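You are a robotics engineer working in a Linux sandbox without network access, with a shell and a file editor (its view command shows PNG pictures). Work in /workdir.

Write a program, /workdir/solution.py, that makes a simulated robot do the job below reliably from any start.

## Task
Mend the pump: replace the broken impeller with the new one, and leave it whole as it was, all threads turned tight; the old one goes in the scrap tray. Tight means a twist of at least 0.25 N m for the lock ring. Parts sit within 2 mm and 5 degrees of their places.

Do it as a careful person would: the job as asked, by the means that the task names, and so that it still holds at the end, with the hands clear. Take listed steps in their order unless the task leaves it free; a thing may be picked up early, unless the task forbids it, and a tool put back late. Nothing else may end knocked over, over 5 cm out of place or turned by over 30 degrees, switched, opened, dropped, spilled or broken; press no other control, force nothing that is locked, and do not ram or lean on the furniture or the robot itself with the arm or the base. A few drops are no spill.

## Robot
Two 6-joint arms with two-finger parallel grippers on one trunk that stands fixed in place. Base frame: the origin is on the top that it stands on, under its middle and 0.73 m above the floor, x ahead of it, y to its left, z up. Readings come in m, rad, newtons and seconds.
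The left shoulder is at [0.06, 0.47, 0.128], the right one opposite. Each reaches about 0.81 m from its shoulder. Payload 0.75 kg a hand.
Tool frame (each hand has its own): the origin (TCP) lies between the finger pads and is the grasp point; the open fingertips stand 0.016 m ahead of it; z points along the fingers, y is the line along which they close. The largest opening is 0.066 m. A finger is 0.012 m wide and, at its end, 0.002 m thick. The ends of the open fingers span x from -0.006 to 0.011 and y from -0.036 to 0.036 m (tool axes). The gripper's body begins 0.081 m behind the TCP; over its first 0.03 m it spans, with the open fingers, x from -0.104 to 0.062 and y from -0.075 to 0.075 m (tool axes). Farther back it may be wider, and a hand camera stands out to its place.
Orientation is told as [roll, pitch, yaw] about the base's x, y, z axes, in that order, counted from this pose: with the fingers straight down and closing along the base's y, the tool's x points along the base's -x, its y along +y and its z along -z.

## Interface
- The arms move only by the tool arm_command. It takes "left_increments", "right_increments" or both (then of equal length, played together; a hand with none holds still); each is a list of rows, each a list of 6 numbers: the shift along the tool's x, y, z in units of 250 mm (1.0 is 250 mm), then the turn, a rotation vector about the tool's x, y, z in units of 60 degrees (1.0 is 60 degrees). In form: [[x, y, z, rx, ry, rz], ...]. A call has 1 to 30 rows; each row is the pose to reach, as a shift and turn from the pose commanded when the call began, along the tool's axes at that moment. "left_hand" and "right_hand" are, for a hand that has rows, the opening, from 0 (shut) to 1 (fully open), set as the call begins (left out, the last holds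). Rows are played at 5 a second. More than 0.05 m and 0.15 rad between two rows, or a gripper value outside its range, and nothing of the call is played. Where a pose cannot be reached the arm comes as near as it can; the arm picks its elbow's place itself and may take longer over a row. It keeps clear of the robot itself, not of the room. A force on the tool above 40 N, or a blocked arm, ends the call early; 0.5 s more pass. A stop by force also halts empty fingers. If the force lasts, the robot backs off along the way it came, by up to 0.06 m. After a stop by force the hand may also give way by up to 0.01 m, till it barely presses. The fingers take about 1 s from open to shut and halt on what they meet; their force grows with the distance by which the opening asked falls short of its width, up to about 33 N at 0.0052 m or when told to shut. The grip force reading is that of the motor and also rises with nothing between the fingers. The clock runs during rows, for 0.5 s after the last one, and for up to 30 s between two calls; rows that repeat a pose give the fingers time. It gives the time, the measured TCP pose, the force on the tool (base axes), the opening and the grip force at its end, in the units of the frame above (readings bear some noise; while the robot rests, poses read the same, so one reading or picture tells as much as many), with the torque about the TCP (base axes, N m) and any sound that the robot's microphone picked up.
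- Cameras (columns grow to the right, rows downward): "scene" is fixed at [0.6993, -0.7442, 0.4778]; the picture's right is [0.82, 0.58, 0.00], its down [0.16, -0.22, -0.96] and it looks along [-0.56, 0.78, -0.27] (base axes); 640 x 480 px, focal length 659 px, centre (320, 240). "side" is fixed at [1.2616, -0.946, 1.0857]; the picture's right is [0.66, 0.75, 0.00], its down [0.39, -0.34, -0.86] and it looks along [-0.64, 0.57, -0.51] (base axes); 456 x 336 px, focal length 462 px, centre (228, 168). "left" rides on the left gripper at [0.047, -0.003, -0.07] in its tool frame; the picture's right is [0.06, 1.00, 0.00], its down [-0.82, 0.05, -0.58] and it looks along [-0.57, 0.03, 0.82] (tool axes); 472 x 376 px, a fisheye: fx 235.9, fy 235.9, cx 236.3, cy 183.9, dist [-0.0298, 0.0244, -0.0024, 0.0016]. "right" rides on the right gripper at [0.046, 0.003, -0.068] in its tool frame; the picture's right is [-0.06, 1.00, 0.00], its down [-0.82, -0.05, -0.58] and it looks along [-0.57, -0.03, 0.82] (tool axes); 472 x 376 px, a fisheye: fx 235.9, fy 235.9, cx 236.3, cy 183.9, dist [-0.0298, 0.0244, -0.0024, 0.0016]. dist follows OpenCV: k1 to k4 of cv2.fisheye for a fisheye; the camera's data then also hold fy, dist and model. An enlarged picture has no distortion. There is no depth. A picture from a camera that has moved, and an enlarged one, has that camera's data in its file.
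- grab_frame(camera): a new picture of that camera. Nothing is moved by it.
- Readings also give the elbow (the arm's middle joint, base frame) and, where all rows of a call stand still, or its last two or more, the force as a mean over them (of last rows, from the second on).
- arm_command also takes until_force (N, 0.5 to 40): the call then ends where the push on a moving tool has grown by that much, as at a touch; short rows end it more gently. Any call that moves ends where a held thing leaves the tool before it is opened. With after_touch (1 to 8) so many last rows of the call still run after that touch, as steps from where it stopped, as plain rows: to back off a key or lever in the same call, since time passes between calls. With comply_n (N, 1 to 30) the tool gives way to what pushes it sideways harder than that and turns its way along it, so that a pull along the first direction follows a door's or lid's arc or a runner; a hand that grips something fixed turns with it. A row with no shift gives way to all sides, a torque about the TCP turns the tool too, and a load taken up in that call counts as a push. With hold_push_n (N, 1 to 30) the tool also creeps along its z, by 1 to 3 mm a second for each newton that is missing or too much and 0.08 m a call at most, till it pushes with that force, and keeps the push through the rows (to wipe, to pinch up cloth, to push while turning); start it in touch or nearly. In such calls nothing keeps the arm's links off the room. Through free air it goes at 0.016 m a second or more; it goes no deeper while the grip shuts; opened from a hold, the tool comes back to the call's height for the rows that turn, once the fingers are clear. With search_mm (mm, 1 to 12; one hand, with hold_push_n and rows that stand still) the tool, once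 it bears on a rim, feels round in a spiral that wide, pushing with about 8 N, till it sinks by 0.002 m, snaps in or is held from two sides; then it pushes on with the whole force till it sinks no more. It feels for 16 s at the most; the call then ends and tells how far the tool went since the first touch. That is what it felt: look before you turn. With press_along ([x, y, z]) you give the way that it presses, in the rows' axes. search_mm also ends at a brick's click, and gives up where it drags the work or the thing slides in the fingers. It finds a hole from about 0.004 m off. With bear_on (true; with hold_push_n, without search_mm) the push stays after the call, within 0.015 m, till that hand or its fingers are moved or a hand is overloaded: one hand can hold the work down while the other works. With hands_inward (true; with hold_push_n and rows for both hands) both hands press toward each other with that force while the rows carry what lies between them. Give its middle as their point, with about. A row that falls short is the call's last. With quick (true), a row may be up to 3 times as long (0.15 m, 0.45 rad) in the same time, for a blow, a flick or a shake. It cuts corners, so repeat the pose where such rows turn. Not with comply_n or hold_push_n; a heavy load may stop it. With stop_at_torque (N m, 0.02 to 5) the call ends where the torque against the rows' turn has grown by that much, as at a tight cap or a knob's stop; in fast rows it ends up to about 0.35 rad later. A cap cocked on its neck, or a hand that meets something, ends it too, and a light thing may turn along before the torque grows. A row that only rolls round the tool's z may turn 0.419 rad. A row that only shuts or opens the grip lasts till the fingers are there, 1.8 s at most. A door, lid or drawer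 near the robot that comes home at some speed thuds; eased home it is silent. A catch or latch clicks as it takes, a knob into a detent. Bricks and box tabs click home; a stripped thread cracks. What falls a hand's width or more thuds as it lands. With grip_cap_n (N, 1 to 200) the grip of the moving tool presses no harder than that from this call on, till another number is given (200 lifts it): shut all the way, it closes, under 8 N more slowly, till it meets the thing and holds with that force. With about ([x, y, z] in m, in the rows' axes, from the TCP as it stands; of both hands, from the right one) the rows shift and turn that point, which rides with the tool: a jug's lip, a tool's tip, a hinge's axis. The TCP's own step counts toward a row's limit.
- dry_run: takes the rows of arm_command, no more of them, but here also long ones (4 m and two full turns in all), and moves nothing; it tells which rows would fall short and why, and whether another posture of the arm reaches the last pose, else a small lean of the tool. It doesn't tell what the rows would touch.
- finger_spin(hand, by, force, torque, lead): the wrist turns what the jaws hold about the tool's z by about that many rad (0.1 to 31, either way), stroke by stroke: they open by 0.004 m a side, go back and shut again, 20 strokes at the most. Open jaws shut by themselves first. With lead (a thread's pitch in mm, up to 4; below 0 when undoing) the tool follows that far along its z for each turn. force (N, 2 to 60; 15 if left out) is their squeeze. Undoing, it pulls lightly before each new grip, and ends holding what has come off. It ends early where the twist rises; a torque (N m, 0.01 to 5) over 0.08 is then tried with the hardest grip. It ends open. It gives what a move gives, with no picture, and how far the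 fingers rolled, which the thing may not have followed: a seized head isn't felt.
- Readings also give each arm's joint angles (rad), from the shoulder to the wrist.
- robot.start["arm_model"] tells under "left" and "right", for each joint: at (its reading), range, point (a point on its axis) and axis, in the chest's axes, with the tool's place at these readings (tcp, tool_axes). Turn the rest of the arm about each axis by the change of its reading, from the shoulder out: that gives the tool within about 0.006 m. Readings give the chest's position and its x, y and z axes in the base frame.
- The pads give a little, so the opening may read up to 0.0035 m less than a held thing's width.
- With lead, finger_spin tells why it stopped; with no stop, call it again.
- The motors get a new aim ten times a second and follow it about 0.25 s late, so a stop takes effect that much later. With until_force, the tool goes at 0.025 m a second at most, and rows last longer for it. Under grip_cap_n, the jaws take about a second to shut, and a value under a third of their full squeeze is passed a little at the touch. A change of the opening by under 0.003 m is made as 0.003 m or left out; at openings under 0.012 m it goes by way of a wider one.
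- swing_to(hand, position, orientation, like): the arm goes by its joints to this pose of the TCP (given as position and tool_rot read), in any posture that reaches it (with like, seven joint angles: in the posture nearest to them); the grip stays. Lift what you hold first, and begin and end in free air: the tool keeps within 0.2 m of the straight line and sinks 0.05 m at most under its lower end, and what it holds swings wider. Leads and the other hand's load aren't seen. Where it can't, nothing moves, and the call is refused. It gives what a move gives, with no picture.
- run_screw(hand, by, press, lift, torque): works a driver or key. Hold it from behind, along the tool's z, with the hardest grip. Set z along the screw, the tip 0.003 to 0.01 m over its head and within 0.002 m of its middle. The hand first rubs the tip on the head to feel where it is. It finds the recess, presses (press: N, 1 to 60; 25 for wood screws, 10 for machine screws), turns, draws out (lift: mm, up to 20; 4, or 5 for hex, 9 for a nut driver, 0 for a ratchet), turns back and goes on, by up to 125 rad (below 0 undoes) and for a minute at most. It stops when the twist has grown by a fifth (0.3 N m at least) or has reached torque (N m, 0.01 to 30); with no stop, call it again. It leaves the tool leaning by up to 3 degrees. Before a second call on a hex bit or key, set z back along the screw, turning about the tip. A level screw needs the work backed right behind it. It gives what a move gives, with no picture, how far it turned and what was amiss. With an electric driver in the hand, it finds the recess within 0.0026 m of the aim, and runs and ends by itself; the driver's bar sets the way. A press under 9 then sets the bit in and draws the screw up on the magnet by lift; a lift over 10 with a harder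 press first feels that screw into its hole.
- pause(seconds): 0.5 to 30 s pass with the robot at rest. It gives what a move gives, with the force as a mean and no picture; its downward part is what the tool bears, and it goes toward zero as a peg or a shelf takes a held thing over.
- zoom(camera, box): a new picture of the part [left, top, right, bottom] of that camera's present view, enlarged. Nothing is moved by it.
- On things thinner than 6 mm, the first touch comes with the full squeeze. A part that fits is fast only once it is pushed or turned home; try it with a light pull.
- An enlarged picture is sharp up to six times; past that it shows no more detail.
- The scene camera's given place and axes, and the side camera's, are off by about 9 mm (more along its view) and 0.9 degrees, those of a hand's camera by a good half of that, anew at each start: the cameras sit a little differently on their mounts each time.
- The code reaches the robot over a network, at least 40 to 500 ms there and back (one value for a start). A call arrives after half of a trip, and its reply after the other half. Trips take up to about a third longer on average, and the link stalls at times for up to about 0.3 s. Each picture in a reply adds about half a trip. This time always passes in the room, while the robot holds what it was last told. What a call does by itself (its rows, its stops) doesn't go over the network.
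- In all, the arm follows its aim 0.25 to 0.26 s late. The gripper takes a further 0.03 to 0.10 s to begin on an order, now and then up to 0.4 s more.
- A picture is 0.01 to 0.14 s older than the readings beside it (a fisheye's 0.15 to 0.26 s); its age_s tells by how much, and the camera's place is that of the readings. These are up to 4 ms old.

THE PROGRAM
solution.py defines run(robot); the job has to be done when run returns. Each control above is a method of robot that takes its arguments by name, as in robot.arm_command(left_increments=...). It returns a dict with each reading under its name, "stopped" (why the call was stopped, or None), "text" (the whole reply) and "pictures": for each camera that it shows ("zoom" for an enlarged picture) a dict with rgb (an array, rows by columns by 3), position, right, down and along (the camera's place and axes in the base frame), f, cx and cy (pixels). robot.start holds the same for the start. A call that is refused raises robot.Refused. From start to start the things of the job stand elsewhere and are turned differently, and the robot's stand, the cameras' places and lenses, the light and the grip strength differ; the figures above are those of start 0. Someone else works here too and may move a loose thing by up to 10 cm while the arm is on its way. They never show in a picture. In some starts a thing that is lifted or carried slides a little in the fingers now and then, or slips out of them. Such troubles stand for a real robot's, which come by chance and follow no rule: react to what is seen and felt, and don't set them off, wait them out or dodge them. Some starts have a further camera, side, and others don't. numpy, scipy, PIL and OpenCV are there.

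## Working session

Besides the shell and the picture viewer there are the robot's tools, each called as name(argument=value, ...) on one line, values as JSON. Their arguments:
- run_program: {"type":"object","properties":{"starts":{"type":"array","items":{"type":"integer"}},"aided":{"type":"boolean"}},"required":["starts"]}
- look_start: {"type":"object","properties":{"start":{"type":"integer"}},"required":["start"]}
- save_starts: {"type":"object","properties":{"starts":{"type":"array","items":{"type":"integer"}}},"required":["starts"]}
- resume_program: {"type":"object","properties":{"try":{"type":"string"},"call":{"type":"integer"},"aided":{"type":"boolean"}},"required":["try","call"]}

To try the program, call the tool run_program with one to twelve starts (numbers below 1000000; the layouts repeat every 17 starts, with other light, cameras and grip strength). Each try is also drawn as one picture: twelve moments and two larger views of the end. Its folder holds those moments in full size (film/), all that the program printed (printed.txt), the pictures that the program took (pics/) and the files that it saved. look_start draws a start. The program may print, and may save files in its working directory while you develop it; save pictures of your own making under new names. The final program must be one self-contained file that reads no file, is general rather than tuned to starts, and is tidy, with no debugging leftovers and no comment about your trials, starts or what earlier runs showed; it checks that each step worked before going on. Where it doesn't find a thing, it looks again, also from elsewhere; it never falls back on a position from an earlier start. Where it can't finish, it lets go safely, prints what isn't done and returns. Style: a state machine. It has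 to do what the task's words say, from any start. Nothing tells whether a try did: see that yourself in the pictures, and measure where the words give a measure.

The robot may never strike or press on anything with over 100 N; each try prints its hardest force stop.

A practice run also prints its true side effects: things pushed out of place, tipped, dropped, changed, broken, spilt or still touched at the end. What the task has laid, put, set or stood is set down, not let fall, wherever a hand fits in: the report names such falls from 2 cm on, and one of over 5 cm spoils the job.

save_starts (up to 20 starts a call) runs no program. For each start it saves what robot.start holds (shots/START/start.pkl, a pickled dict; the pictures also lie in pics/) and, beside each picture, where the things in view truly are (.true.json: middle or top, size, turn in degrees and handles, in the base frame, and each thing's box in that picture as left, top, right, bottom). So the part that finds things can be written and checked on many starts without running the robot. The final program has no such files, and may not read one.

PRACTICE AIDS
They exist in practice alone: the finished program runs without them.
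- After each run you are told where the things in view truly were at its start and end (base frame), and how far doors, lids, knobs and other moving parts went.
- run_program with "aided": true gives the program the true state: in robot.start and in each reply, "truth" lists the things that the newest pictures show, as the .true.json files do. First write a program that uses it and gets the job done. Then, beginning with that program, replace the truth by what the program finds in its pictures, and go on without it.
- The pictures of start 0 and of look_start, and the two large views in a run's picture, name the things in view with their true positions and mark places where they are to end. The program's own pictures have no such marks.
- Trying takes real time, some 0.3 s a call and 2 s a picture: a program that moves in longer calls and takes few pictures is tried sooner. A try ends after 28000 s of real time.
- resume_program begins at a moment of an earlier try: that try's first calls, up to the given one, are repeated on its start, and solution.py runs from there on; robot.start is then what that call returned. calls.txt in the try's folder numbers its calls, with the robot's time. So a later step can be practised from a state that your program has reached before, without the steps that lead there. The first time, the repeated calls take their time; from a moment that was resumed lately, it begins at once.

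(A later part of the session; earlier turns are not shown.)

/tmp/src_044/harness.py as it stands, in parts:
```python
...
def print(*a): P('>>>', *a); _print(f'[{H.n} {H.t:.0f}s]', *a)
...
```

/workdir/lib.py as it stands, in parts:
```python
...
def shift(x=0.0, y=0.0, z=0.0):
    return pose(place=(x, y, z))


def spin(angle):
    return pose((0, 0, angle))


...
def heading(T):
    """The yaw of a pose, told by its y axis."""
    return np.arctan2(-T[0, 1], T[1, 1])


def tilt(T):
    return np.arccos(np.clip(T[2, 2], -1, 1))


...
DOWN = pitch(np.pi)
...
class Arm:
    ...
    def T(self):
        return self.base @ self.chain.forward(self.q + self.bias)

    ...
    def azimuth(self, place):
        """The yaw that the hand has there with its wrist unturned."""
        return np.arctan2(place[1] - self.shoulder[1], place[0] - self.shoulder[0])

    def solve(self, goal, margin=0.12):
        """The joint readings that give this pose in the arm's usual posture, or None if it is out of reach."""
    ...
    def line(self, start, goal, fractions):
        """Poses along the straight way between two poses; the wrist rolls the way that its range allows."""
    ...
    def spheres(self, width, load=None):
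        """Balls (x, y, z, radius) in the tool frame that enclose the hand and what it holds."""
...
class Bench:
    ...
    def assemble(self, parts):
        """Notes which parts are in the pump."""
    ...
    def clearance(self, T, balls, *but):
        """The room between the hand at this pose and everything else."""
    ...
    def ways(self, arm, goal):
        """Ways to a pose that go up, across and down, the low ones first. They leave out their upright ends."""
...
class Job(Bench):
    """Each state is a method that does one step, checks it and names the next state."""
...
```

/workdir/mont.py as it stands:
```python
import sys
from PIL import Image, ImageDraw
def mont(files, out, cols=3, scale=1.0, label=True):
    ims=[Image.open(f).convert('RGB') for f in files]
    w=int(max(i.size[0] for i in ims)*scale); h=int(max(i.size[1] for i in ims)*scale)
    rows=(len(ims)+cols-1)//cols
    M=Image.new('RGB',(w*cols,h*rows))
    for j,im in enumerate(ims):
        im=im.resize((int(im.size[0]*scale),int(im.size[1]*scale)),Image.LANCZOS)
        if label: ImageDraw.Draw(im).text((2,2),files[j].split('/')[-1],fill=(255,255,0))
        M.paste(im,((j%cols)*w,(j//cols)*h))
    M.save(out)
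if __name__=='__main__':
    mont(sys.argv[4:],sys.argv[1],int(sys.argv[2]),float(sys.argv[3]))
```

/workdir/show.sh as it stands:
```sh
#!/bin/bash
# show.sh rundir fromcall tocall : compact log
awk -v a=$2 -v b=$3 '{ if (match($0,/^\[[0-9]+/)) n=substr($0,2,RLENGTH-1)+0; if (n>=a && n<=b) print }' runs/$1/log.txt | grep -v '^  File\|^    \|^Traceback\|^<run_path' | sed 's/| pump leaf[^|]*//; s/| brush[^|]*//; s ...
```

```bash
cd /workdir && for s in 27 30 201 202 203 204 205 206 207 208 209; do echo "## $s"; grep "see_inside new\|inspected new" runs/044_start$s/log.txt | head -6 | sed 's/np.float64//g; s/  */ /g' | cut -c1-130; done
```

```text
## 27
[297 534s] see_inside new impeller 0.47 d [-0.1 0.1 0.2 0.4 0.2 0. ] [199.5 11.8 24.6] t0.5 y2
[297 534s] see_inside new impeller 0.84 d [-0.6 0.1 -0.5 -0.7 -0.1 0. ] [198.9 11.7 27.7] t0.7 y2
[297 534s] see_inside new impeller 0.80 d [ 0.1 -0.4 -0.3 0.6 -0.7 -0. ] [197.6 15.7 34.2] t0.8 y2
[297 534s] see_inside new impeller 0.33 d [-0.3 -4.7 0.5 -6.1 -0.8 0. ] [207.9 -2.9 57.7] t35.9 y-5
[297 534s] see_inside new impeller 0.31 d [ 0. 0.3 1.8 -8.9 -9.5 0. ] [204.3 -8.2 60.6] t40.8 y1
[297 534s] inspected new impeller (array([-0.9, 1.1, 3.2]), (0.8))
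## 30
[241 513s] see_inside new impeller 0.58 d [-0.4 -0.3 0.3 -0. 0.7 -0. ] [130.7 50.7 25. ] t0.7 y1
[241 513s] see_inside new impeller 0.88 d [-0.7 0.8 0.3 -0. 0.6 0. ] [130.5 52.5 28.7] t0.7 y1
[241 513s] see_inside new impeller 0.87 d [-0.4 -0.2 -0.6 -0.2 0.7 -0. ] [130. 55.1 34.3] t0.7 y1
[241 513s] see_inside new impeller 0.34 d [-1.8 5.2 0.4 -1.7 0.1 -0. ] [131.7 38.6 55.1] t32.6 y1
[241 513s] see_inside new impeller 0.27 d [ 2.8 -8.5 1.9 -5.6 2. 0. ] [133.1 35.5 60.3] t35.5 y-4
[241 513s] inspected new impeller (array([-0.6, 1.5, 3.9]), (0.6))
## 201
[242 540s] see_inside new impeller 0.54 d [-0.1 0.5 -0.3 -0.5 0.3 0. ] [201.1 54.1 24.2] t0.6 y1
[242 540s] see_inside new impeller 0.98 d [ 0.1 0.1 -0.2 -0.9 -0.6 0. ] [201.2 55.1 27.7] t1.1 y1
[242 540s] see_inside new impeller 0.97 d [ 0.2 -0.3 -0.5 -1.1 0.1 -0. ] [199. 57.6 34.1] t1.2 y1
[242 540s] see_inside new impeller 0.26 d [-1.2 -5.6 -2.2 0.1 -0. -0. ] [205.9 37.9 55.2] t30.9 y-2
[242 540s] see_inside new impeller 0.35 d [ 0.5 1.2 -0.1 1.5 -6. -0. ] [203.9 57.3 49.1] t6.3 y1
[242 540s] inspected new impeller (array([-0.7, 1.8, 3.1]), (1.0))
## 202
[223 403s] see_inside new impeller 0.08 d [ 1. -0.1 0.3 -0.2 0. 0. ] [129.5 48. 24.8] t0.1 y-0
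[223 403s] see_inside new impeller 0.49 d [ 0.7 0.4 0.3 0.3 -1.5 -0. ] [128.2 52.1 27.6] t1.7 y-0
[223 403s] see_inside new impeller 0.20 d [-0.3 -0.7 0.4 -7.2 -5.6 0. ] [122.4 29.1 57.8] t36.1 y4
[223 403s] see_inside new impeller 0.28 d [ 0.9 6.4 0.7 0.4 0.5 -0. ] [127.8 45.3 51.5] t30.3 y-4
[223 403s] see_inside new impeller 0.20 d [-0.6 3.7 -4.1 -0.8 5. 0.2] [129.8 65.4 50.1] t27.2 y4
[225 409s] see_inside new impeller 0.09 d [ 0.6 -0.2 0.5 -0.1 -0. 0. ] [129.4 47.8 24.7] t0.1 y-1
## 203
[253 466s] see_inside new impeller 0.52 d [-0.4 0.3 0. 0.4 0.2 0. ] [134.6 49.4 24.3] t0.2 y-0
[253 466s] see_inside new impeller 0.90 d [-0.1 -1.2 -1.7 -1.2 -0. 0. ] [134.7 48.6 26. ] t1.4 y-0
[253 466s] see_inside new impeller 0.82 d [-0.5 0.2 -0.1 0.6 -0.3 -0. ] [134.4 54.3 34.3] t0.7 y-0
[253 466s] see_inside new impeller 0.48 d [ 0.6 1.3 1.1 2.7 -6.1 -0. ] [138.7 52.8 50.1] t6.8 y-0
[253 466s] see_inside new impeller 0.19 d [-1.6 -2.4 -0.2 -3.1 -7.4 -0. ] [136.6 33.4 56.8] t35.0 y-1
[253 466s] inspected new impeller (array([-0.4, 0.9, 1.7]), (1.2))
## 204
[239 399s] see_inside new impeller 0.62 d [ 0.2 0.4 0.1 0.4 0.2 -0. ] [178.3 48.8 24.4] t0.5 y-0
[239 399s] inspected new impeller (array([0.2, 0.4, 0.1]), (0.5))
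## 205
[259 521s] see_inside new impeller 0.43 d [ 0.3 0.5 -0.2 0.3 -0.3 0. ] [183.1 3.6 24.3] t0.3 y0
[259 521s] see_inside new impeller 0.91 d [ 0.2 0. -0.7 -0.2 -0.5 -0. ] [182.5 4.2 27.1] t0.7 y0
[259 521s] see_inside new impeller 0.83 d [ 0. -0.4 -0.3 -0.6 0.5 -0. ] [180. 6.8 34. ] t0.9 y0
[259 521s] see_inside new impeller 0.29 d [-3.6 -0.7 1.7 -6.3 -3.7 0. ] [186.3 -14.8 59.7] t38.4 y-5
[259 521s] see_inside new impeller 0.44 d [-1.1 2.1 -0.8 5.1 3. -0. ] [185.7 1.9 49.8] t25.4 y-2
[259 521s] inspected new impeller (array([-0.5, 1.6, 2.7]), (0.6))
## 206
[243 455s] see_inside new impeller 0.72 d [ 0.2 0.4 0.2 0. 0.4 -0. ] [178.5 53.6 24.6] t0.5 y1
[243 455s] inspected new impeller (array([0.2, 0.4, 0.2]), (0.4))
## 207
[264 498s] see_inside new impeller 0.60 d [-0.1 -0.1 0.5 0.2 0.1 0. ] [125.1 -5. 25.1] t0.3 y-1
[264 498s] see_inside new impeller 0.88 d [-0.1 -0.4 -1.3 -0.9 -0. -0. ] [125.1 -5.2 27. ] t0.9 y-1
[264 498s] see_inside new impeller 0.34 d [ 0.9 0.9 1.4 -7.5 -2.9 0. ] [130.9 -22.6 60.1] t39.0 y-7
[264 498s] see_inside new impeller 0.33 d [-2. -9.5 1.6 -4.7 0.5 -0. ] [124.7 -21.2 60.4] t35.6 y-1
[264 498s] see_inside new impeller 0.82 d [ 0.4 -0. -1.3 0.8 -0.6 0. ] [125.1 -0.1 33.5] t1.0 y-1
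[264 498s] inspected new impeller (array([-0.2, 0.7, 2.4]), (0.9))
## 208
[242 479s] see_inside new impeller 0.75 d [ 0.3 -0.1 0.4 -0.2 0.2 -0. ] [180.6 48.4 24.7] t0.3 y0
[242 479s] inspected new impeller (array([ 0.3, -0.1, 0.4]), (0.3))
## 209
[250 428s] see_inside new impeller 0.59 d [-0.3 0.3 0. 0.3 0.2 -0. ] [185.4 51. 24.4] t0.3 y0
[250 428s] see_inside new impeller 0.91 d [ 0.2 -1. -2.3 -0.3 -0.1 -0. ] [185.6 50.8 25.4] t0.4 y0
[250 428s] see_inside new impeller 0.23 d [-1.5 0.5 0.2 -1.2 -2.1 0. ] [189.7 34.7 56.9] t33.0 y-4
[250 428s] see_inside new impeller 0.91 d [ 1.3 -0.5 -0.4 -0.5 -1.8 -0. ] [186.2 54.5 34. ] t2.1 y0
[250 428s] see_inside new impeller 0.43 d [-7. -0.8 -1.7 -2.4 -0.6 -0. ] [175.2 30.1 56.3] t33.3 y-0
[250 428s] inspected new impeller (array([-0.3, 0.5, 1.1]), (0.3))
```

```bash
cd /workdir && ./show.sh 044_start200 176 192 220; echo; ./show.sh 044_start27 4 52 170 | head -40
```

```text
[176 339s] see_load old impeller 0.56 d [ 0.5 -0.1 0.3 0.3 -1.1 0. ] [131. 50.7 58.5] t0.6 y1
[177 339s] TRUTH picked body [135. 50.] 90.0 | new impel [ -12 -230 41] t0 | wear plat [ 51 135 10] t0 | sealing r [ 51 136 11] t0 | pump cove [-116 59 21] t0 | lock ring [-117 58 15] t0 | inlet str [-116 59 49] t0 | bro
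[180 348s] patches (140, 131, 122) [(40, 310, 90)]
[182 352s] see_load old impeller 0.81 d [ 0.4 -0. -0.7 -0.1 -1.3 -0. ] [ 41. 307.7 50.7] t1.5 y0
[185 361s] lowered old impeller rest 0.3 xy [ 0.5 -0.6] f [1.8, -0.4, 18.7]
[189 367s] TRUTH released body [135. 50.] 90.0 | new impel [ -12 -230 41] t0 | wear plat [ 51 135 10] t0 | sealing r [ 51 136 11] t0 | pump cove [-116 59 21] t0 | lock ring [-117 58 15] t0 | inlet str [-116 59 49] t0 | b
[190 367s] see old impeller 0.89 d [ 0.5 0.8 -0.4 -0.1 0.1 -0. ] [ 41. 310.1 3.8] t0.5 y1
[190 367s] ===== fit_new cpu 33
[190 367s] >>> fit_new: the left arm finds no free way
[190 367s] Traceback (most recent call last):

[191 367s] TRUTH trouble body [135. 50.] 90.0 | new impel [ -12 -230 41] t0 | wear plat [ 51 135 10] t0 | sealing r [ 51 136 11] t0 | pump cove [-116 59 21] t0 | lock ring [-117 58 15] t0 | inlet str [-116 59 49] t0 | br

[4 8s] ===== survey cpu 2
[6 13s] patches (85, 140, 89) [(172, 0, 0)]
[9 17s] patches (85, 140, 89) [(174, 4, 0)]
[10 17s] identify pump 0.36 d [-3.4 -0.7 2.7 -1.3 3.1 -4.7] [165.3 1.5 2.7] t3.4 y10
[10 17s] identify pump 0.30 d [ 0.3 -2.3 2. -3.5 0.7 -4.2] [171.2 -4.6 2.2] t3.6 y26
[10 17s] identify pump 0.34 d [12.5 0.6 5.7 -2.4 -0.1 4.4] [172.8 -0.1 4.9] t2.4 y4
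[10 17s] identify pump 0.24 d [ 0.2 0.3 3.1 -1.6 -1.2 1.9] [176.1 1.2 3.3] t2.0 y-163
[13 28s] patches (85, 140, 89) [(180, -14, 0), (-74, 138, 0)]
[16 33s] patches (85, 140, 89) [(174, 2, 0)]
[17 33s] identify pump 0.50 d [-5.2 -0.4 3.8 -1.7 4.2 -7.2] [161.9 0.4 3.8] t4.5 y8
[17 33s] identify pump 0.44 d [-10.2 -1.6 8.1 -0.3 4.9 3.3] [156.1 0.6 8.2] t4.9 y3
[17 33s] identify pump 0.27 d [-1.8 0.5 3.6 -1.5 0.3 -2.9] [171.8 0.7 3.6] t1.5 y-18
[17 33s] identify pump 0.26 d [-1. 0.5 3.5 -1.5 -0.3 -0.8] [173.3 0.6 3.5] t1.5 y44
[22 48s] patches (85, 140, 89) []
[25 54s] patches (85, 140, 89) []
[28 62s] patches (85, 140, 89) [(190, 0, 0)]
[31 66s] patches (85, 140, 89) [(188, 0, 0)]
[32 66s] identify pump 0.72 d [ 0.9 0.7 -2.4 -0.1 -1.2 -0.3] [190.5 0.6 -2.4] t1.2 y-0
[32 66s] identify pump 0.49 d [ 1.2 1.7 -2.3 -0.3 -1.1 -1.3] [190.2 0.2 -2.6] t1.1 y179
[32 66s] identify pump 0.46 d [ 1. 1.7 -2.3 -0.4 -0.9 4.8] [189.8 0.2 -2.6] t1.0 y170
[32 66s] identify pump 0.42 d [ 2.5 1.4 -2.3 -0.2 -1.2 -6.6] [190.4 0.4 -2.6] t1.2 y8
[35 80s] see_pump pump 0.39 d [-20.5 -1.2 6.1 -3. 4.2 1.8] [164.5 -4.6 3.9] t4.3 y2
[37 83s] see_pump pump 0.32 d [-17. 1. 6. -0.8 2.3 3.1] [170.5 0.5 3.6] t1.3 y3
[39 89s] see_pump pump 0.41 d [-9.8 1.4 6.5 -1.4 -1.8 5.6] [183.2 0.4 4.2] t3.4 y5
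[41 96s] see_pump pump 0.40 d [-20. 0.4 7.3 -1.5 6. 3.1] [162.6 -1. 5.2] t5.1 y3
[43 100s] see_pump pump 0.25 d [-30.1 -4.5 -4.7 -0.9 3.2 -0.8] [156.3 -5.1 -7.1] t2.2 y-1
[45 104s] see_pump pump 0.62 d [-22.6 -14.3 3.6 2.4 4.1 4.8] [162.4 -10.7 1.3] t3.7 y4
[47 108s] see_pump pump 0.62 d [11.9 16.1 3.8 -4.7 2.8 1.4] [170.5 -0.9 5.5] t6.4 y6
[47 108s] >>> survey: the left arm saw the pump too seldom to calibrate itself
[47 108s] Traceback (most recent call last):

[51 114s] patches (85, 140, 89) [(172, 0, 0)]
```

```bash
cd /workdir && grep -A12 "^\[190 .*Traceback" runs/044_start200/log.txt | cut -c1-160; grep "calibrated" runs/044_start200/log.txt runs/044_start30/log.txt runs/044_start27/log.txt| cut -c1-200; cat > load.py <<'EOF'
import pickle
from lib import *
np.set_printoptions(suppress=True, precision=1, linewidth=200)
def fmt(T): return f'{T[:3,3].round(1)} t{np.degrees(tilt(T)):.1f} y{np.degrees(heading(T)):.0f}'
def load(path):
    D = pickle.load(open(path, 'rb'))
    class R:
        Refused = Exception
        start = {**D['start'], 'pictures': {a['side']: a['lens'] for a in D['arms']}}
    job = Job(R())
    for a, d in zip(job.arms, D['arms']): a.__dict__.update(d)
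    job.worker = next((a for a in job.arms if a.side == D['worker']), None); job.bare = D['bare']
    by = {t.name: t for t in job.things}
    job.ring.seat = D['things']['lock ring']['seat']
    job.assemble([by[n] for n in D['inside']])
    for n, d in D['things'].items(): by[n].T = d['T']
    return job
EOF
python3 - <<'EOF'
from load import *
job = load('runs/044_start200/state_fit_new_190.pkl')
arm = job.arms[0]; print(fmt(arm.T), np.degrees(arm.q), np.degrees(arm.chain.limits.T))
print(arm.solve(arm.T), arm.solve(arm.T, 0))
for z in (0, 20, 40, 80, 120, 160): print(z, arm.solve(shift(z=z) @ arm.T, -1))
place = arm.shoulder * [1, 0.85] + [200, 0]; goal = shift(*place, 255) @ spin(arm.azimuth(place)) @ DOWN
balls = arm.spheres(arm.width)
for way in job.ways(arm, goal):
    print([fmt(T) for T in way], min(job.clearance(T, balls) for leg in zip(way, way[1:]) for T in arm.line(*leg, np.linspace(0, 1, 20))), job.clearance(way[0], balls))
EOF
```

```text
[190 367s] Traceback (most recent call last):
  File "solution.py", line 864, in use
    self.park(other)
    ~~~~~~~~~^^^^^^^
  File "solution.py", line 858, in park
    self.travel(arm, shift(*place, 255) @ spin(arm.azimuth(place)) @ DOWN)
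    ~~~~~~~~~~~^^^^^^^^^^^^^^^^^^^^^^^^^^^^^^^^^^^^^^^^^^^^^^^^^^^^^^^^^^^
  File "solution.py", line 849, in travel
    raise Trouble(f'the {arm.side} arm finds no free way')
<run_path>.Trouble: the left arm finds no free way

[191 367s]    TRUTH trouble body [135.  50.] 90.0 | new impel [ -12 -230   41] t0 | wear plat [ 51 135  10] t0 | sealing r [ 51 136  11] t0 | pump cove [-116   
[193 374s] ===== fit_new cpu 33
runs/044_start200/log.txt:[24 52s]   calibrated left [ 0.  -0.   0.3 -2.3  2.1  4.9] err 0.53 [131.1  50.9   0. ] t0.0 y1 mount [3.  5.5 2. ]
runs/044_start30/log.txt:[24 56s]   calibrated left [-0.  -0.   0.3 -2.3  2.2  4.9] err 0.70 [131.7  51.2   0. ] t0.0 y1 mount [ 3.4  3.9 -4.6]
runs/044_start30/log.txt:[197 417s]   calibrated right [ 0.  -0.4  0.6  1.8 -1.3  0.3] err 0.88 [132.7  50.6   0. ] t0.0 y1 mount [-0.3  1.9 -4.5]
runs/044_start27/log.txt:[76 164s]   calibrated left [ 0.   0.3  0.3 -6.5 -0.3 -2.3] err 0.73 [200.6  11.5   0. ] t0.0 y2 mount [-2.1 -8.3 -0.7]
runs/044_start27/log.txt:[255 461s]   calibrated right [ 0.  -0.5  0.5  1.3 -0.1 -0.7] err 1.10 [181.3   0.4   0. ] t0.0 y1 mount [5.6 0.9 1.1]
[ 40.4 306.7  97.9] t178.3 y-88 [ 96.8 -31.4 144.2   2.4  66.5   3.5] [[-175. -104.    2. -175. -105. -175.]
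 [ 175.   70.  178.  175.  126.  175.]]
[ 1.7 -0.5  2.5  0.   1.2  0.1] [ 1.7 -0.5  2.5  0.   1.2  0.1]
0 [ 1.7 -0.5  2.5  0.   1.2  0.1]
20 [ 1.7 -0.6  2.5  0.   1.2  0.1]
40 [ 1.7 -0.6  2.4  0.   1.3  0.1]
80 [ 1.7 -0.6  2.3  0.   1.5  0.1]
120 [ 1.7 -0.6  2.2  0.   1.6  0.1]
160 [ 1.7 -0.6  2.   0.   1.7  0.1]
['[ 40.4 306.7  97.9] t178.3 y-88', '[260.  399.4 255. ] t180.0 y-19'] 1.4602212997920816 16.522418343156854
['[ 40.4 306.7  97.9] t178.3 y-88', '[177.6 417.5 176.5] t179.1 y-54', '[260.  399.4 255. ] t180.0 y-19'] -24.972782654667867 16.522418343156854
['[ 40.4 306.7 109.9] t178.3 y-88', '[260.  399.4 255. ] t180.0 y-19'] 1.4602342110761128 24.496967363500673
['[ 40.4 306.7 109.9] t178.3 y-88', '[177.6 417.5 182.5] t179.1 y-54', '[260.  399.4 255. ] t180.0 y-19'] -24.972722928234873 24.496967363500673
['[ 40.4 306.7 121.9] t178.3 y-88', '[260.  399.4 255. ] t180.0 y-19'] 1.460246254653967 24.496967363500673
['[ 40.4 306.7 121.9] t178.3 y-88', '[177.6 417.5 188.5] t179.1 y-54', '[260.  399.4 255. ] t180.0 y-19'] -24.972665248841295 24.496967363500673
['[ 40.4 306.7 133.9] t178.3 y-88', '[260.  399.4 255. ] t180.0 y-19'] 1.4602575781963338 24.496967363500673
['[ 40.4 306.7 133.9] t178.3 y-88', '[177.6 417.5 194.5] t179.1 y-54', '[260.  399.4 255. ] t180.0 y-19'] -24.972609287241895 24.496967363500673
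['[ 40.4 306.7 145.9] t178.3 y-88', '[260.  399.4 255. ] t180.0 y-19'] 1.460268303945199 24.496967363500673
['[ 40.4 306.7 145.9] t178.3 y-88', '[177.6 417.5 200.5] t179.1 y-54', '[260.  399.4 255. ] t180.0 y-19'] -24.97255476387464 24.496967363500673
['[ 40.4 306.7 157.9] t178.3 y-88', '[260.  399.4 255. ] t180.0 y-19'] 1.4602785344919624 24.496967363500673
['[ 40.4 306.7 157.9] t178.3 y-88', '[177.6 417.5 206.5] t179.1 y-54', '[260.  399.4 255. ] t180.0 y-19'] -24.972501437756335 24.496967363500673
['[ 40.4 306.7 169.9] t178.3 y-88', '[260.  399.4 255. ] t180.0 y-19'] 1.460288357161275 24.496967363500673
['[ 40.4 306.7 169.9] t178.3 y-88', '[177.6 417.5 212.5] t179.1 y-54', '[260.  399.4 255. ] t180.0 y-19'] -24.97244909807904 24.496967363500673
['[ 40.4 306.7 181.9] t178.3 y-88', '[260.  399.4 255. ] t180.0 y-19'] 1.4602978607412211 24.496967363500673
['[ 40.4 306.7 181.9] t178.3 y-88', '[177.6 417.5 218.5] t179.1 y-54', '[260.  399.4 255. ] t180.0 y-19'] -24.972397533327126 24.496967363500673
['[ 40.4 306.7 193.9] t178.3 y-88', '[260.  399.4 255. ] t180.0 y-19'] 1.4603070853872424 24.496967363500673
['[ 40.4 306.7 193.9] t178.3 y-88', '[177.6 417.5 224.5] t179.1 y-54', '[260.  399.4 255. ] t180.0 y-19'] -24.972346622276262 24.496967363500673
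['[ 40.4 306.7 205.9] t178.3 y-88', '[260.  399.4 255. ] t180.0 y-19'] 1.4603161032636223 24.496967363500673
['[ 40.4 306.7 205.9] t178.3 y-88', '[177.6 417.5 230.5] t179.1 y-54', '[260.  399.4 255. ] t180.0 y-19'] -24.97229618662179 24.496967363500673
['[ 40.4 306.7 217.9] t178.3 y-88', '[260.  399.4 255. ] t180.0 y-19'] 1.4603249519540356 24.496967363500673
['[ 40.4 306.7 217.9] t178.3 y-88', '[177.6 417.5 236.5] t179.1 y-54', '[260.  399.4 255. ] t180.0 y-19'] -24.97224611209326 24.496967363500673
['[ 40.4 306.7 229.9] t178.3 y-88', '[260.  399.4 255. ] t180.0 y-19'] 1.4603337121612299 24.496967363500673
['[ 40.4 306.7 229.9] t178.3 y-88', '[177.6 417.5 242.5] t179.1 y-54', '[260.  399.4 255. ] t180.0 y-19'] -24.972196206469903 24.496967363500673
['[ 40.4 306.7 241.9] t178.3 y-88', '[260.  399.4 255. ] t180.0 y-19'] 1.4603424162772143 24.496967363500673
['[ 40.4 306.7 241.9] t178.3 y-88', '[177.6 417.5 248.5] t179.1 y-54', '[260.  399.4 255. ] t180.0 y-19'] -24.97214636602044 24.496967363500673
['[ 40.4 306.7 253.9] t178.3 y-88', '[260.  399.4 255. ] t180.0 y-19'] 1.4603511102092028 24.496967363500673
['[ 40.4 306.7 253.9] t178.3 y-88', '[177.6 417.5 254.5] t179.1 y-54', '[260.  399.4 255. ] t180.0 y-19'] -24.972096462479158 24.496967363500673
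['[ 40.4 306.7 265.9] t178.3 y-88', '[260.  399.4 265.9] t180.0 y-19'] 1.4603600485691146 24.496967363500673
['[ 40.4 306.7 265.9] t178.3 y-88', '[177.6 417.5 265.9] t179.1 y-54', '[260.  399.4 265.9] t180.0 y-19'] -24.972014856006112 24.496967363500673
['[ 40.4 306.7 277.9] t178.3 y-88', '[260.  399.4 277.9] t180.0 y-19'] 1.4603690876363515 24.496967363500673
['[ 40.4 306.7 277.9] t178.3 y-88', '[177.6 417.5 277.9] t179.1 y-54', '[260.  399.4 277.9] t180.0 y-19'] -24.97192920754395 24.496967363500673
['[ 40.4 306.7 289.9] t178.3 y-88', '[260.  399.4 289.9] t180.0 y-19'] 1.460378271338982 24.496967363500673
['[ 40.4 306.7 289.9] t178.3 y-88', '[177.6 417.5 289.9] t179.1 y-54', '[260.  399.4 289.9] t180.0 y-19'] -24.971842070887305 24.496967363500673
['[ 40.4 306.7 301.9] t178.3 y-88', '[260.  399.4 301.9] t180.0 y-19'] 1.4603876501187614 24.496967363500673
['[ 40.4 306.7 301.9] t178.3 y-88', '[177.6 417.5 301.9] t179.1 y-54', '[260.  399.4 301.9] t180.0 y-19'] -24.971752947816753 24.496967363500673
['[ 40.4 306.7 313.9] t178.3 y-88', '[260.  399.4 313.9] t180.0 y-19'] 1.4603972827516856 24.496967363500673
['[ 40.4 306.7 313.9] t178.3 y-88', '[177.6 417.5 313.9] t179.1 y-54', '[260.  399.4 313.9] t180.0 y-19'] -24.971661285389075 24.496967363500673
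['[ 40.4 306.7 325.9] t178.3 y-88', '[260.  399.4 325.9] t180.0 y-19'] 1.4604072353868247 24.496967363500673
['[ 40.4 306.7 325.9] t178.3 y-88', '[177.6 417.5 325.9] t179.1 y-54', '[260.  399.4 325.9] t180.0 y-19'] -24.97156646326856 24.496967363500673
```

```bash
cd /workdir/runs/044_start27 && python3 ../../mont.py /tmp/m.jpg 4 1 $(ls m0010_1* m0017_5* m0035* m0037* m0039* m0041* m0045* m0047*)
```

```text
(no output)
```

View /tmp/m.jpg

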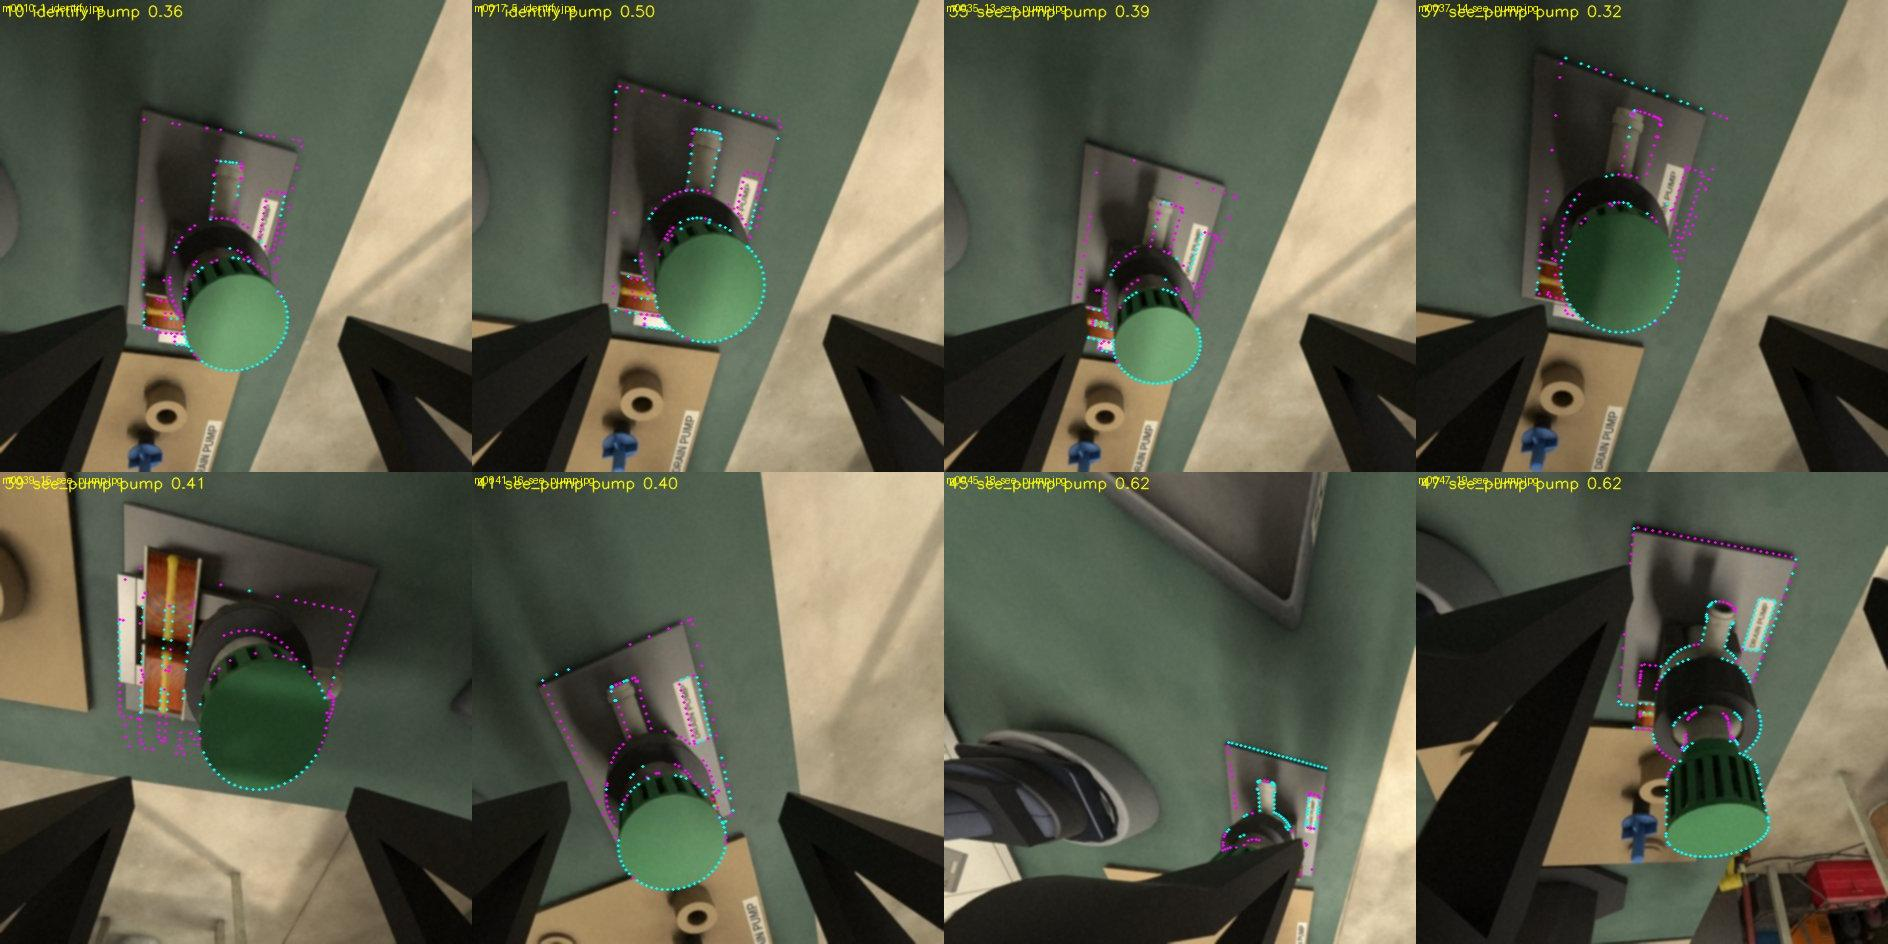

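```bash
cd /workdir && ./show.sh 044_start205 104 140 230 | head -32; echo; ./show.sh 044_start202 205 232 200 | head -34
```

```text
[104 204s] closed lock ring w 58.6 hold [-2.5 -0. 0.4]
[108 211s] ring_comes_off pump 0.61 d [-0.5 0.6 0.8 -0.7 0.2 -0.1] [182.5 1.4 0.8] t0.7 y0
[108 211s] ring_comes_off pump 0.31 d [-0.9 -1.1 -3.9 1.6 -0.1 -0.1] [182.5 2.3 9.1] t1.6 y0
[108 211s] comes off True
[109 211s] TRUTH off body [185. 0.] 90.0 | new impel [ 28 -203 41] t0 | wear plat [ 0 0 80] t0 | sealing r [ 0 0 81] t0 | pump cove [ 0 0 105] t0 | lock ring [ 1 -1 104] t0 | inlet str [ 0 0 133] t0 
[111 220s] STOP stopped in row 14 (left hand): the held thing left the tool; the commanded pose is now the measured one
[111 220s] >>> open_top: the lock ring slipped out of the fingers
[111 220s] Traceback (most recent call last):

[112 220s] TRUTH trouble body [185. 0.] 90.0 | new impel [ 28 -203 41] t0 | pump cove [ 1 0 106] t0 | lock ring [ 0 0 89] t0 | inlet str [ 1 0 134] t0 
[114 224s] ===== open_top cpu 27
[116 227s] see_pump pump 0.53 d [ 0.4 -0.2 0.3 -0.2 0.2 0.1] [182.8 1.8 0.3] t0.3 y0
[116 227s] see_inside cover 0.72 d [ 0.2 -0.2 -0.3 -0.2 -0.3 -0. ] [183.6 1.6 84. ] t0.4 y0
[116 227s] inspected cover (array([ 0.2, -0.2, -0.3]), (0.4))
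[119 232s] see_pump pump 0.53 d [-0.1 0.1 0.2 -0.1 0.2 -0.2] [182.6 1.9 0.2] t0.3 y0
[119 232s] see_inside lock ring 0.71 d [-0.1 -0.3 0.3 -1.2 0. 0. ] [182.9 1.6 74.4] t1.3 y0
[119 232s] inspected lock ring (array([-0.1, -0.3, 0.3]), (1.2))
[121 237s] see_pump pump 0.63 d [-0.4 0.1 0.2 -0.2 0.3 0.3] [182.1 1.9 0.2] t0.4 y0
[123 241s] see_pump pump 0.56 d [ 0. 0. -0.1 -0.1 0.3 0.1] [182.1 2. -0.1] t0.4 y1
[124 245s] settled [-0.7 -0.5 -0.3]
[127 251s] closed lock ring w 58.0 hold [-3.5 0. -2.6]
[129 254s] ring_comes_off pump 0.56 d [-2.1 0.1 1.3 0.7 0.2 -0.8] [181.9 3.8 1.3] t0.8 y-0
[129 254s] ring_comes_off pump 0.40 d [-1.2 -0.9 -1.8 0.2 1.2 0. ] [181.7 2. 9.9] t1.2 y1
[129 254s] comes off True
[130 254s] TRUTH off body [185. 1.] 90.0 | new impel [ 28 -204 41] t0 | wear plat [ 0 0 80] t0 | sealing r [ 0 0 81] t0 | pump cove [ 1 0 105] t0 | lock ring [ 1 -2 102] t0 | inlet str [ 1 0 133] t0 
[133 262s] see_load lock ring 0.59 d [-0.7 -0.4 -0.9 -1.4 -2.7 0. ] [184.7 2.7 128.2] t2.9 y72
[137 273s] see_load lock ring 0.64 d [-0.1 -0.1 -0.2 -0.1 -0.3 0. ] [164.8 131.8 35.3] t0.7 y72

[206 371s] see_pump pump 0.68 d [-0.7 1.5 4.2 0.2 0.6 0.5] [123.4 58. 7.2] t4.1 y-1
[208 374s] see_pump pump 0.66 d [ 4.6 -0.3 -2. -0.4 -0.3 -1. ] [128.4 57.2 5.2] t3.6 y-2
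[208 374s] calibrated right [-0. -0.2 0.8 -3.4 0.5 0.6] err 0.89 [140.5 44.9 0. ] t0.0 y-1 mount [-0.9 3. 1.3]
[210 378s] patches (66, 105, 156) [(34, -90, 0)]
[212 382s] patches (66, 105, 156) [(38, -92, 0)]
[213 382s] identify new impeller 0.96 d [-1.1 -2.1 6.4 0.1 0. 0. ] [ 36.9 -94.1 6.4] t0.1 y0
[213 382s] identify new impeller 0.27 d [ 1.3 -0.5 -1.7 0.1 0. -3.3] [ 61.2 -127.2 7.8] t72.1 y109
[213 382s] identify new impeller 0.35 d [-1.3 -1.1 -5.9 -0. 0. -6.1] [ 61.5 -123.5 1.8] t72.2 y129
[213 382s] identify new impeller 0.33 d [ 5. 3. -13.9 -0.1 -0.2 -3. ] [ 77.4 -104.1 -4.8] t72.4 y154
[213 382s] plan new impeller ('right', (56.5), '[ 37.7 -91.3 72.4] t179.9 y75', '[129.7 51.1 90. ] t180.0 y75')
[216 388s] see new impeller 0.18 d [-3.8 18.6 4.7 -0.1 -0. 0.1] [ 33.1 -75.5 11.1] t0.0 y0
[217 388s] see new impeller 0.12 d [-39.2 -12.7 0.4 0. -0. -1.5] [ -2.3 -106.8 6.8] t0.1 y-1
[217 388s] >>> fit_new: the new impeller is not where it was
[217 388s] Traceback (most recent call last):

[218 388s] TRUTH trouble body [135. 50.] 90.0 | new impel [-143 -185 27] t72 | wear plat [-101 36 10] t0 | sealing r [-101 36 11] t0 | pump cove [ 34 131 21] t0 | lock ring [ 33 130 15] t0 | inlet str
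[220 394s] ===== fit_new cpu 34
[223 403s] see_pump pump 0.51 d [-0.5 -0. 0.5 0.1 -0.1 0. ] [128.5 48.3 0.5] t0.1 y-0
[223 403s] see_inside new impeller 0.08 d [ 1. -0.1 0.3 -0.2 0. 0. ] [129.5 48. 24.8] t0.1 y-0
[223 403s] see_inside new impeller 0.49 d [ 0.7 0.4 0.3 0.3 -1.5 -0. ] [128.2 52.1 27.6] t1.7 y-0
[223 403s] see_inside new impeller 0.20 d [-0.3 -0.7 0.4 -7.2 -5.6 0. ] [122.4 29.1 57.8] t36.1 y4
[223 403s] see_inside new impeller 0.28 d [ 0.9 6.4 0.7 0.4 0.5 -0. ] [127.8 45.3 51.5] t30.3 y-4
[223 403s] see_inside new impeller 0.20 d [-0.6 3.7 -4.1 -0.8 5. 0.2] [129.8 65.4 50.1] t27.2 y4
[225 409s] see_pump pump 0.53 d [ 0.4 -0.1 0.2 0.1 0. -0.2] [128.7 48.2 0.2] t0.1 y-1
[225 409s] see_inside new impeller 0.09 d [ 0.6 -0.2 0.5 -0.1 -0. 0. ] [129.4 47.8 24.7] t0.1 y-1
[225 409s] see_inside new impeller 0.32 d [ 0.3 -0.6 0.4 1.3 -0.8 0. ] [126.3 51.8 27.2] t1.7 y-1
[225 409s] see_inside new impeller 0.25 d [-3.6 -1.1 0.7 -0.4 -0.7 -0. ] [135.4 31.5 55.9] t31.6 y-5
[225 409s] see_inside new impeller 0.05 d [-2. -8.4 0.6 19.3 -1.6 0. ] [136.3 50.3 54.9] t30.5 y6
[225 409s] see_inside new impeller 0.21 d [ -2. 4.1 -3.5 -15.1 -6.7 -0. ] [140.9 55.3 52.4] t29.0 y-3
[225 409s] inspected new impeller False
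[228 420s] patches (66, 105, 156) [(-8, -138, 0)]
[230 425s] patches (66, 105, 156) [(-10, -134, 0)]
[231 425s] identify new impeller 0.74 d [ 1.3 -1.2 4.4 0.1 -0.1 -0.1] [ -35.8 -157.2 14.1] t72.0 y45
[231 425s] identify new impeller 0.43 d [-0.3 1.3 -5.4 0.1 0.2 2.6] [ -16.6 -139.6 -6.1] t0.2 y3
```

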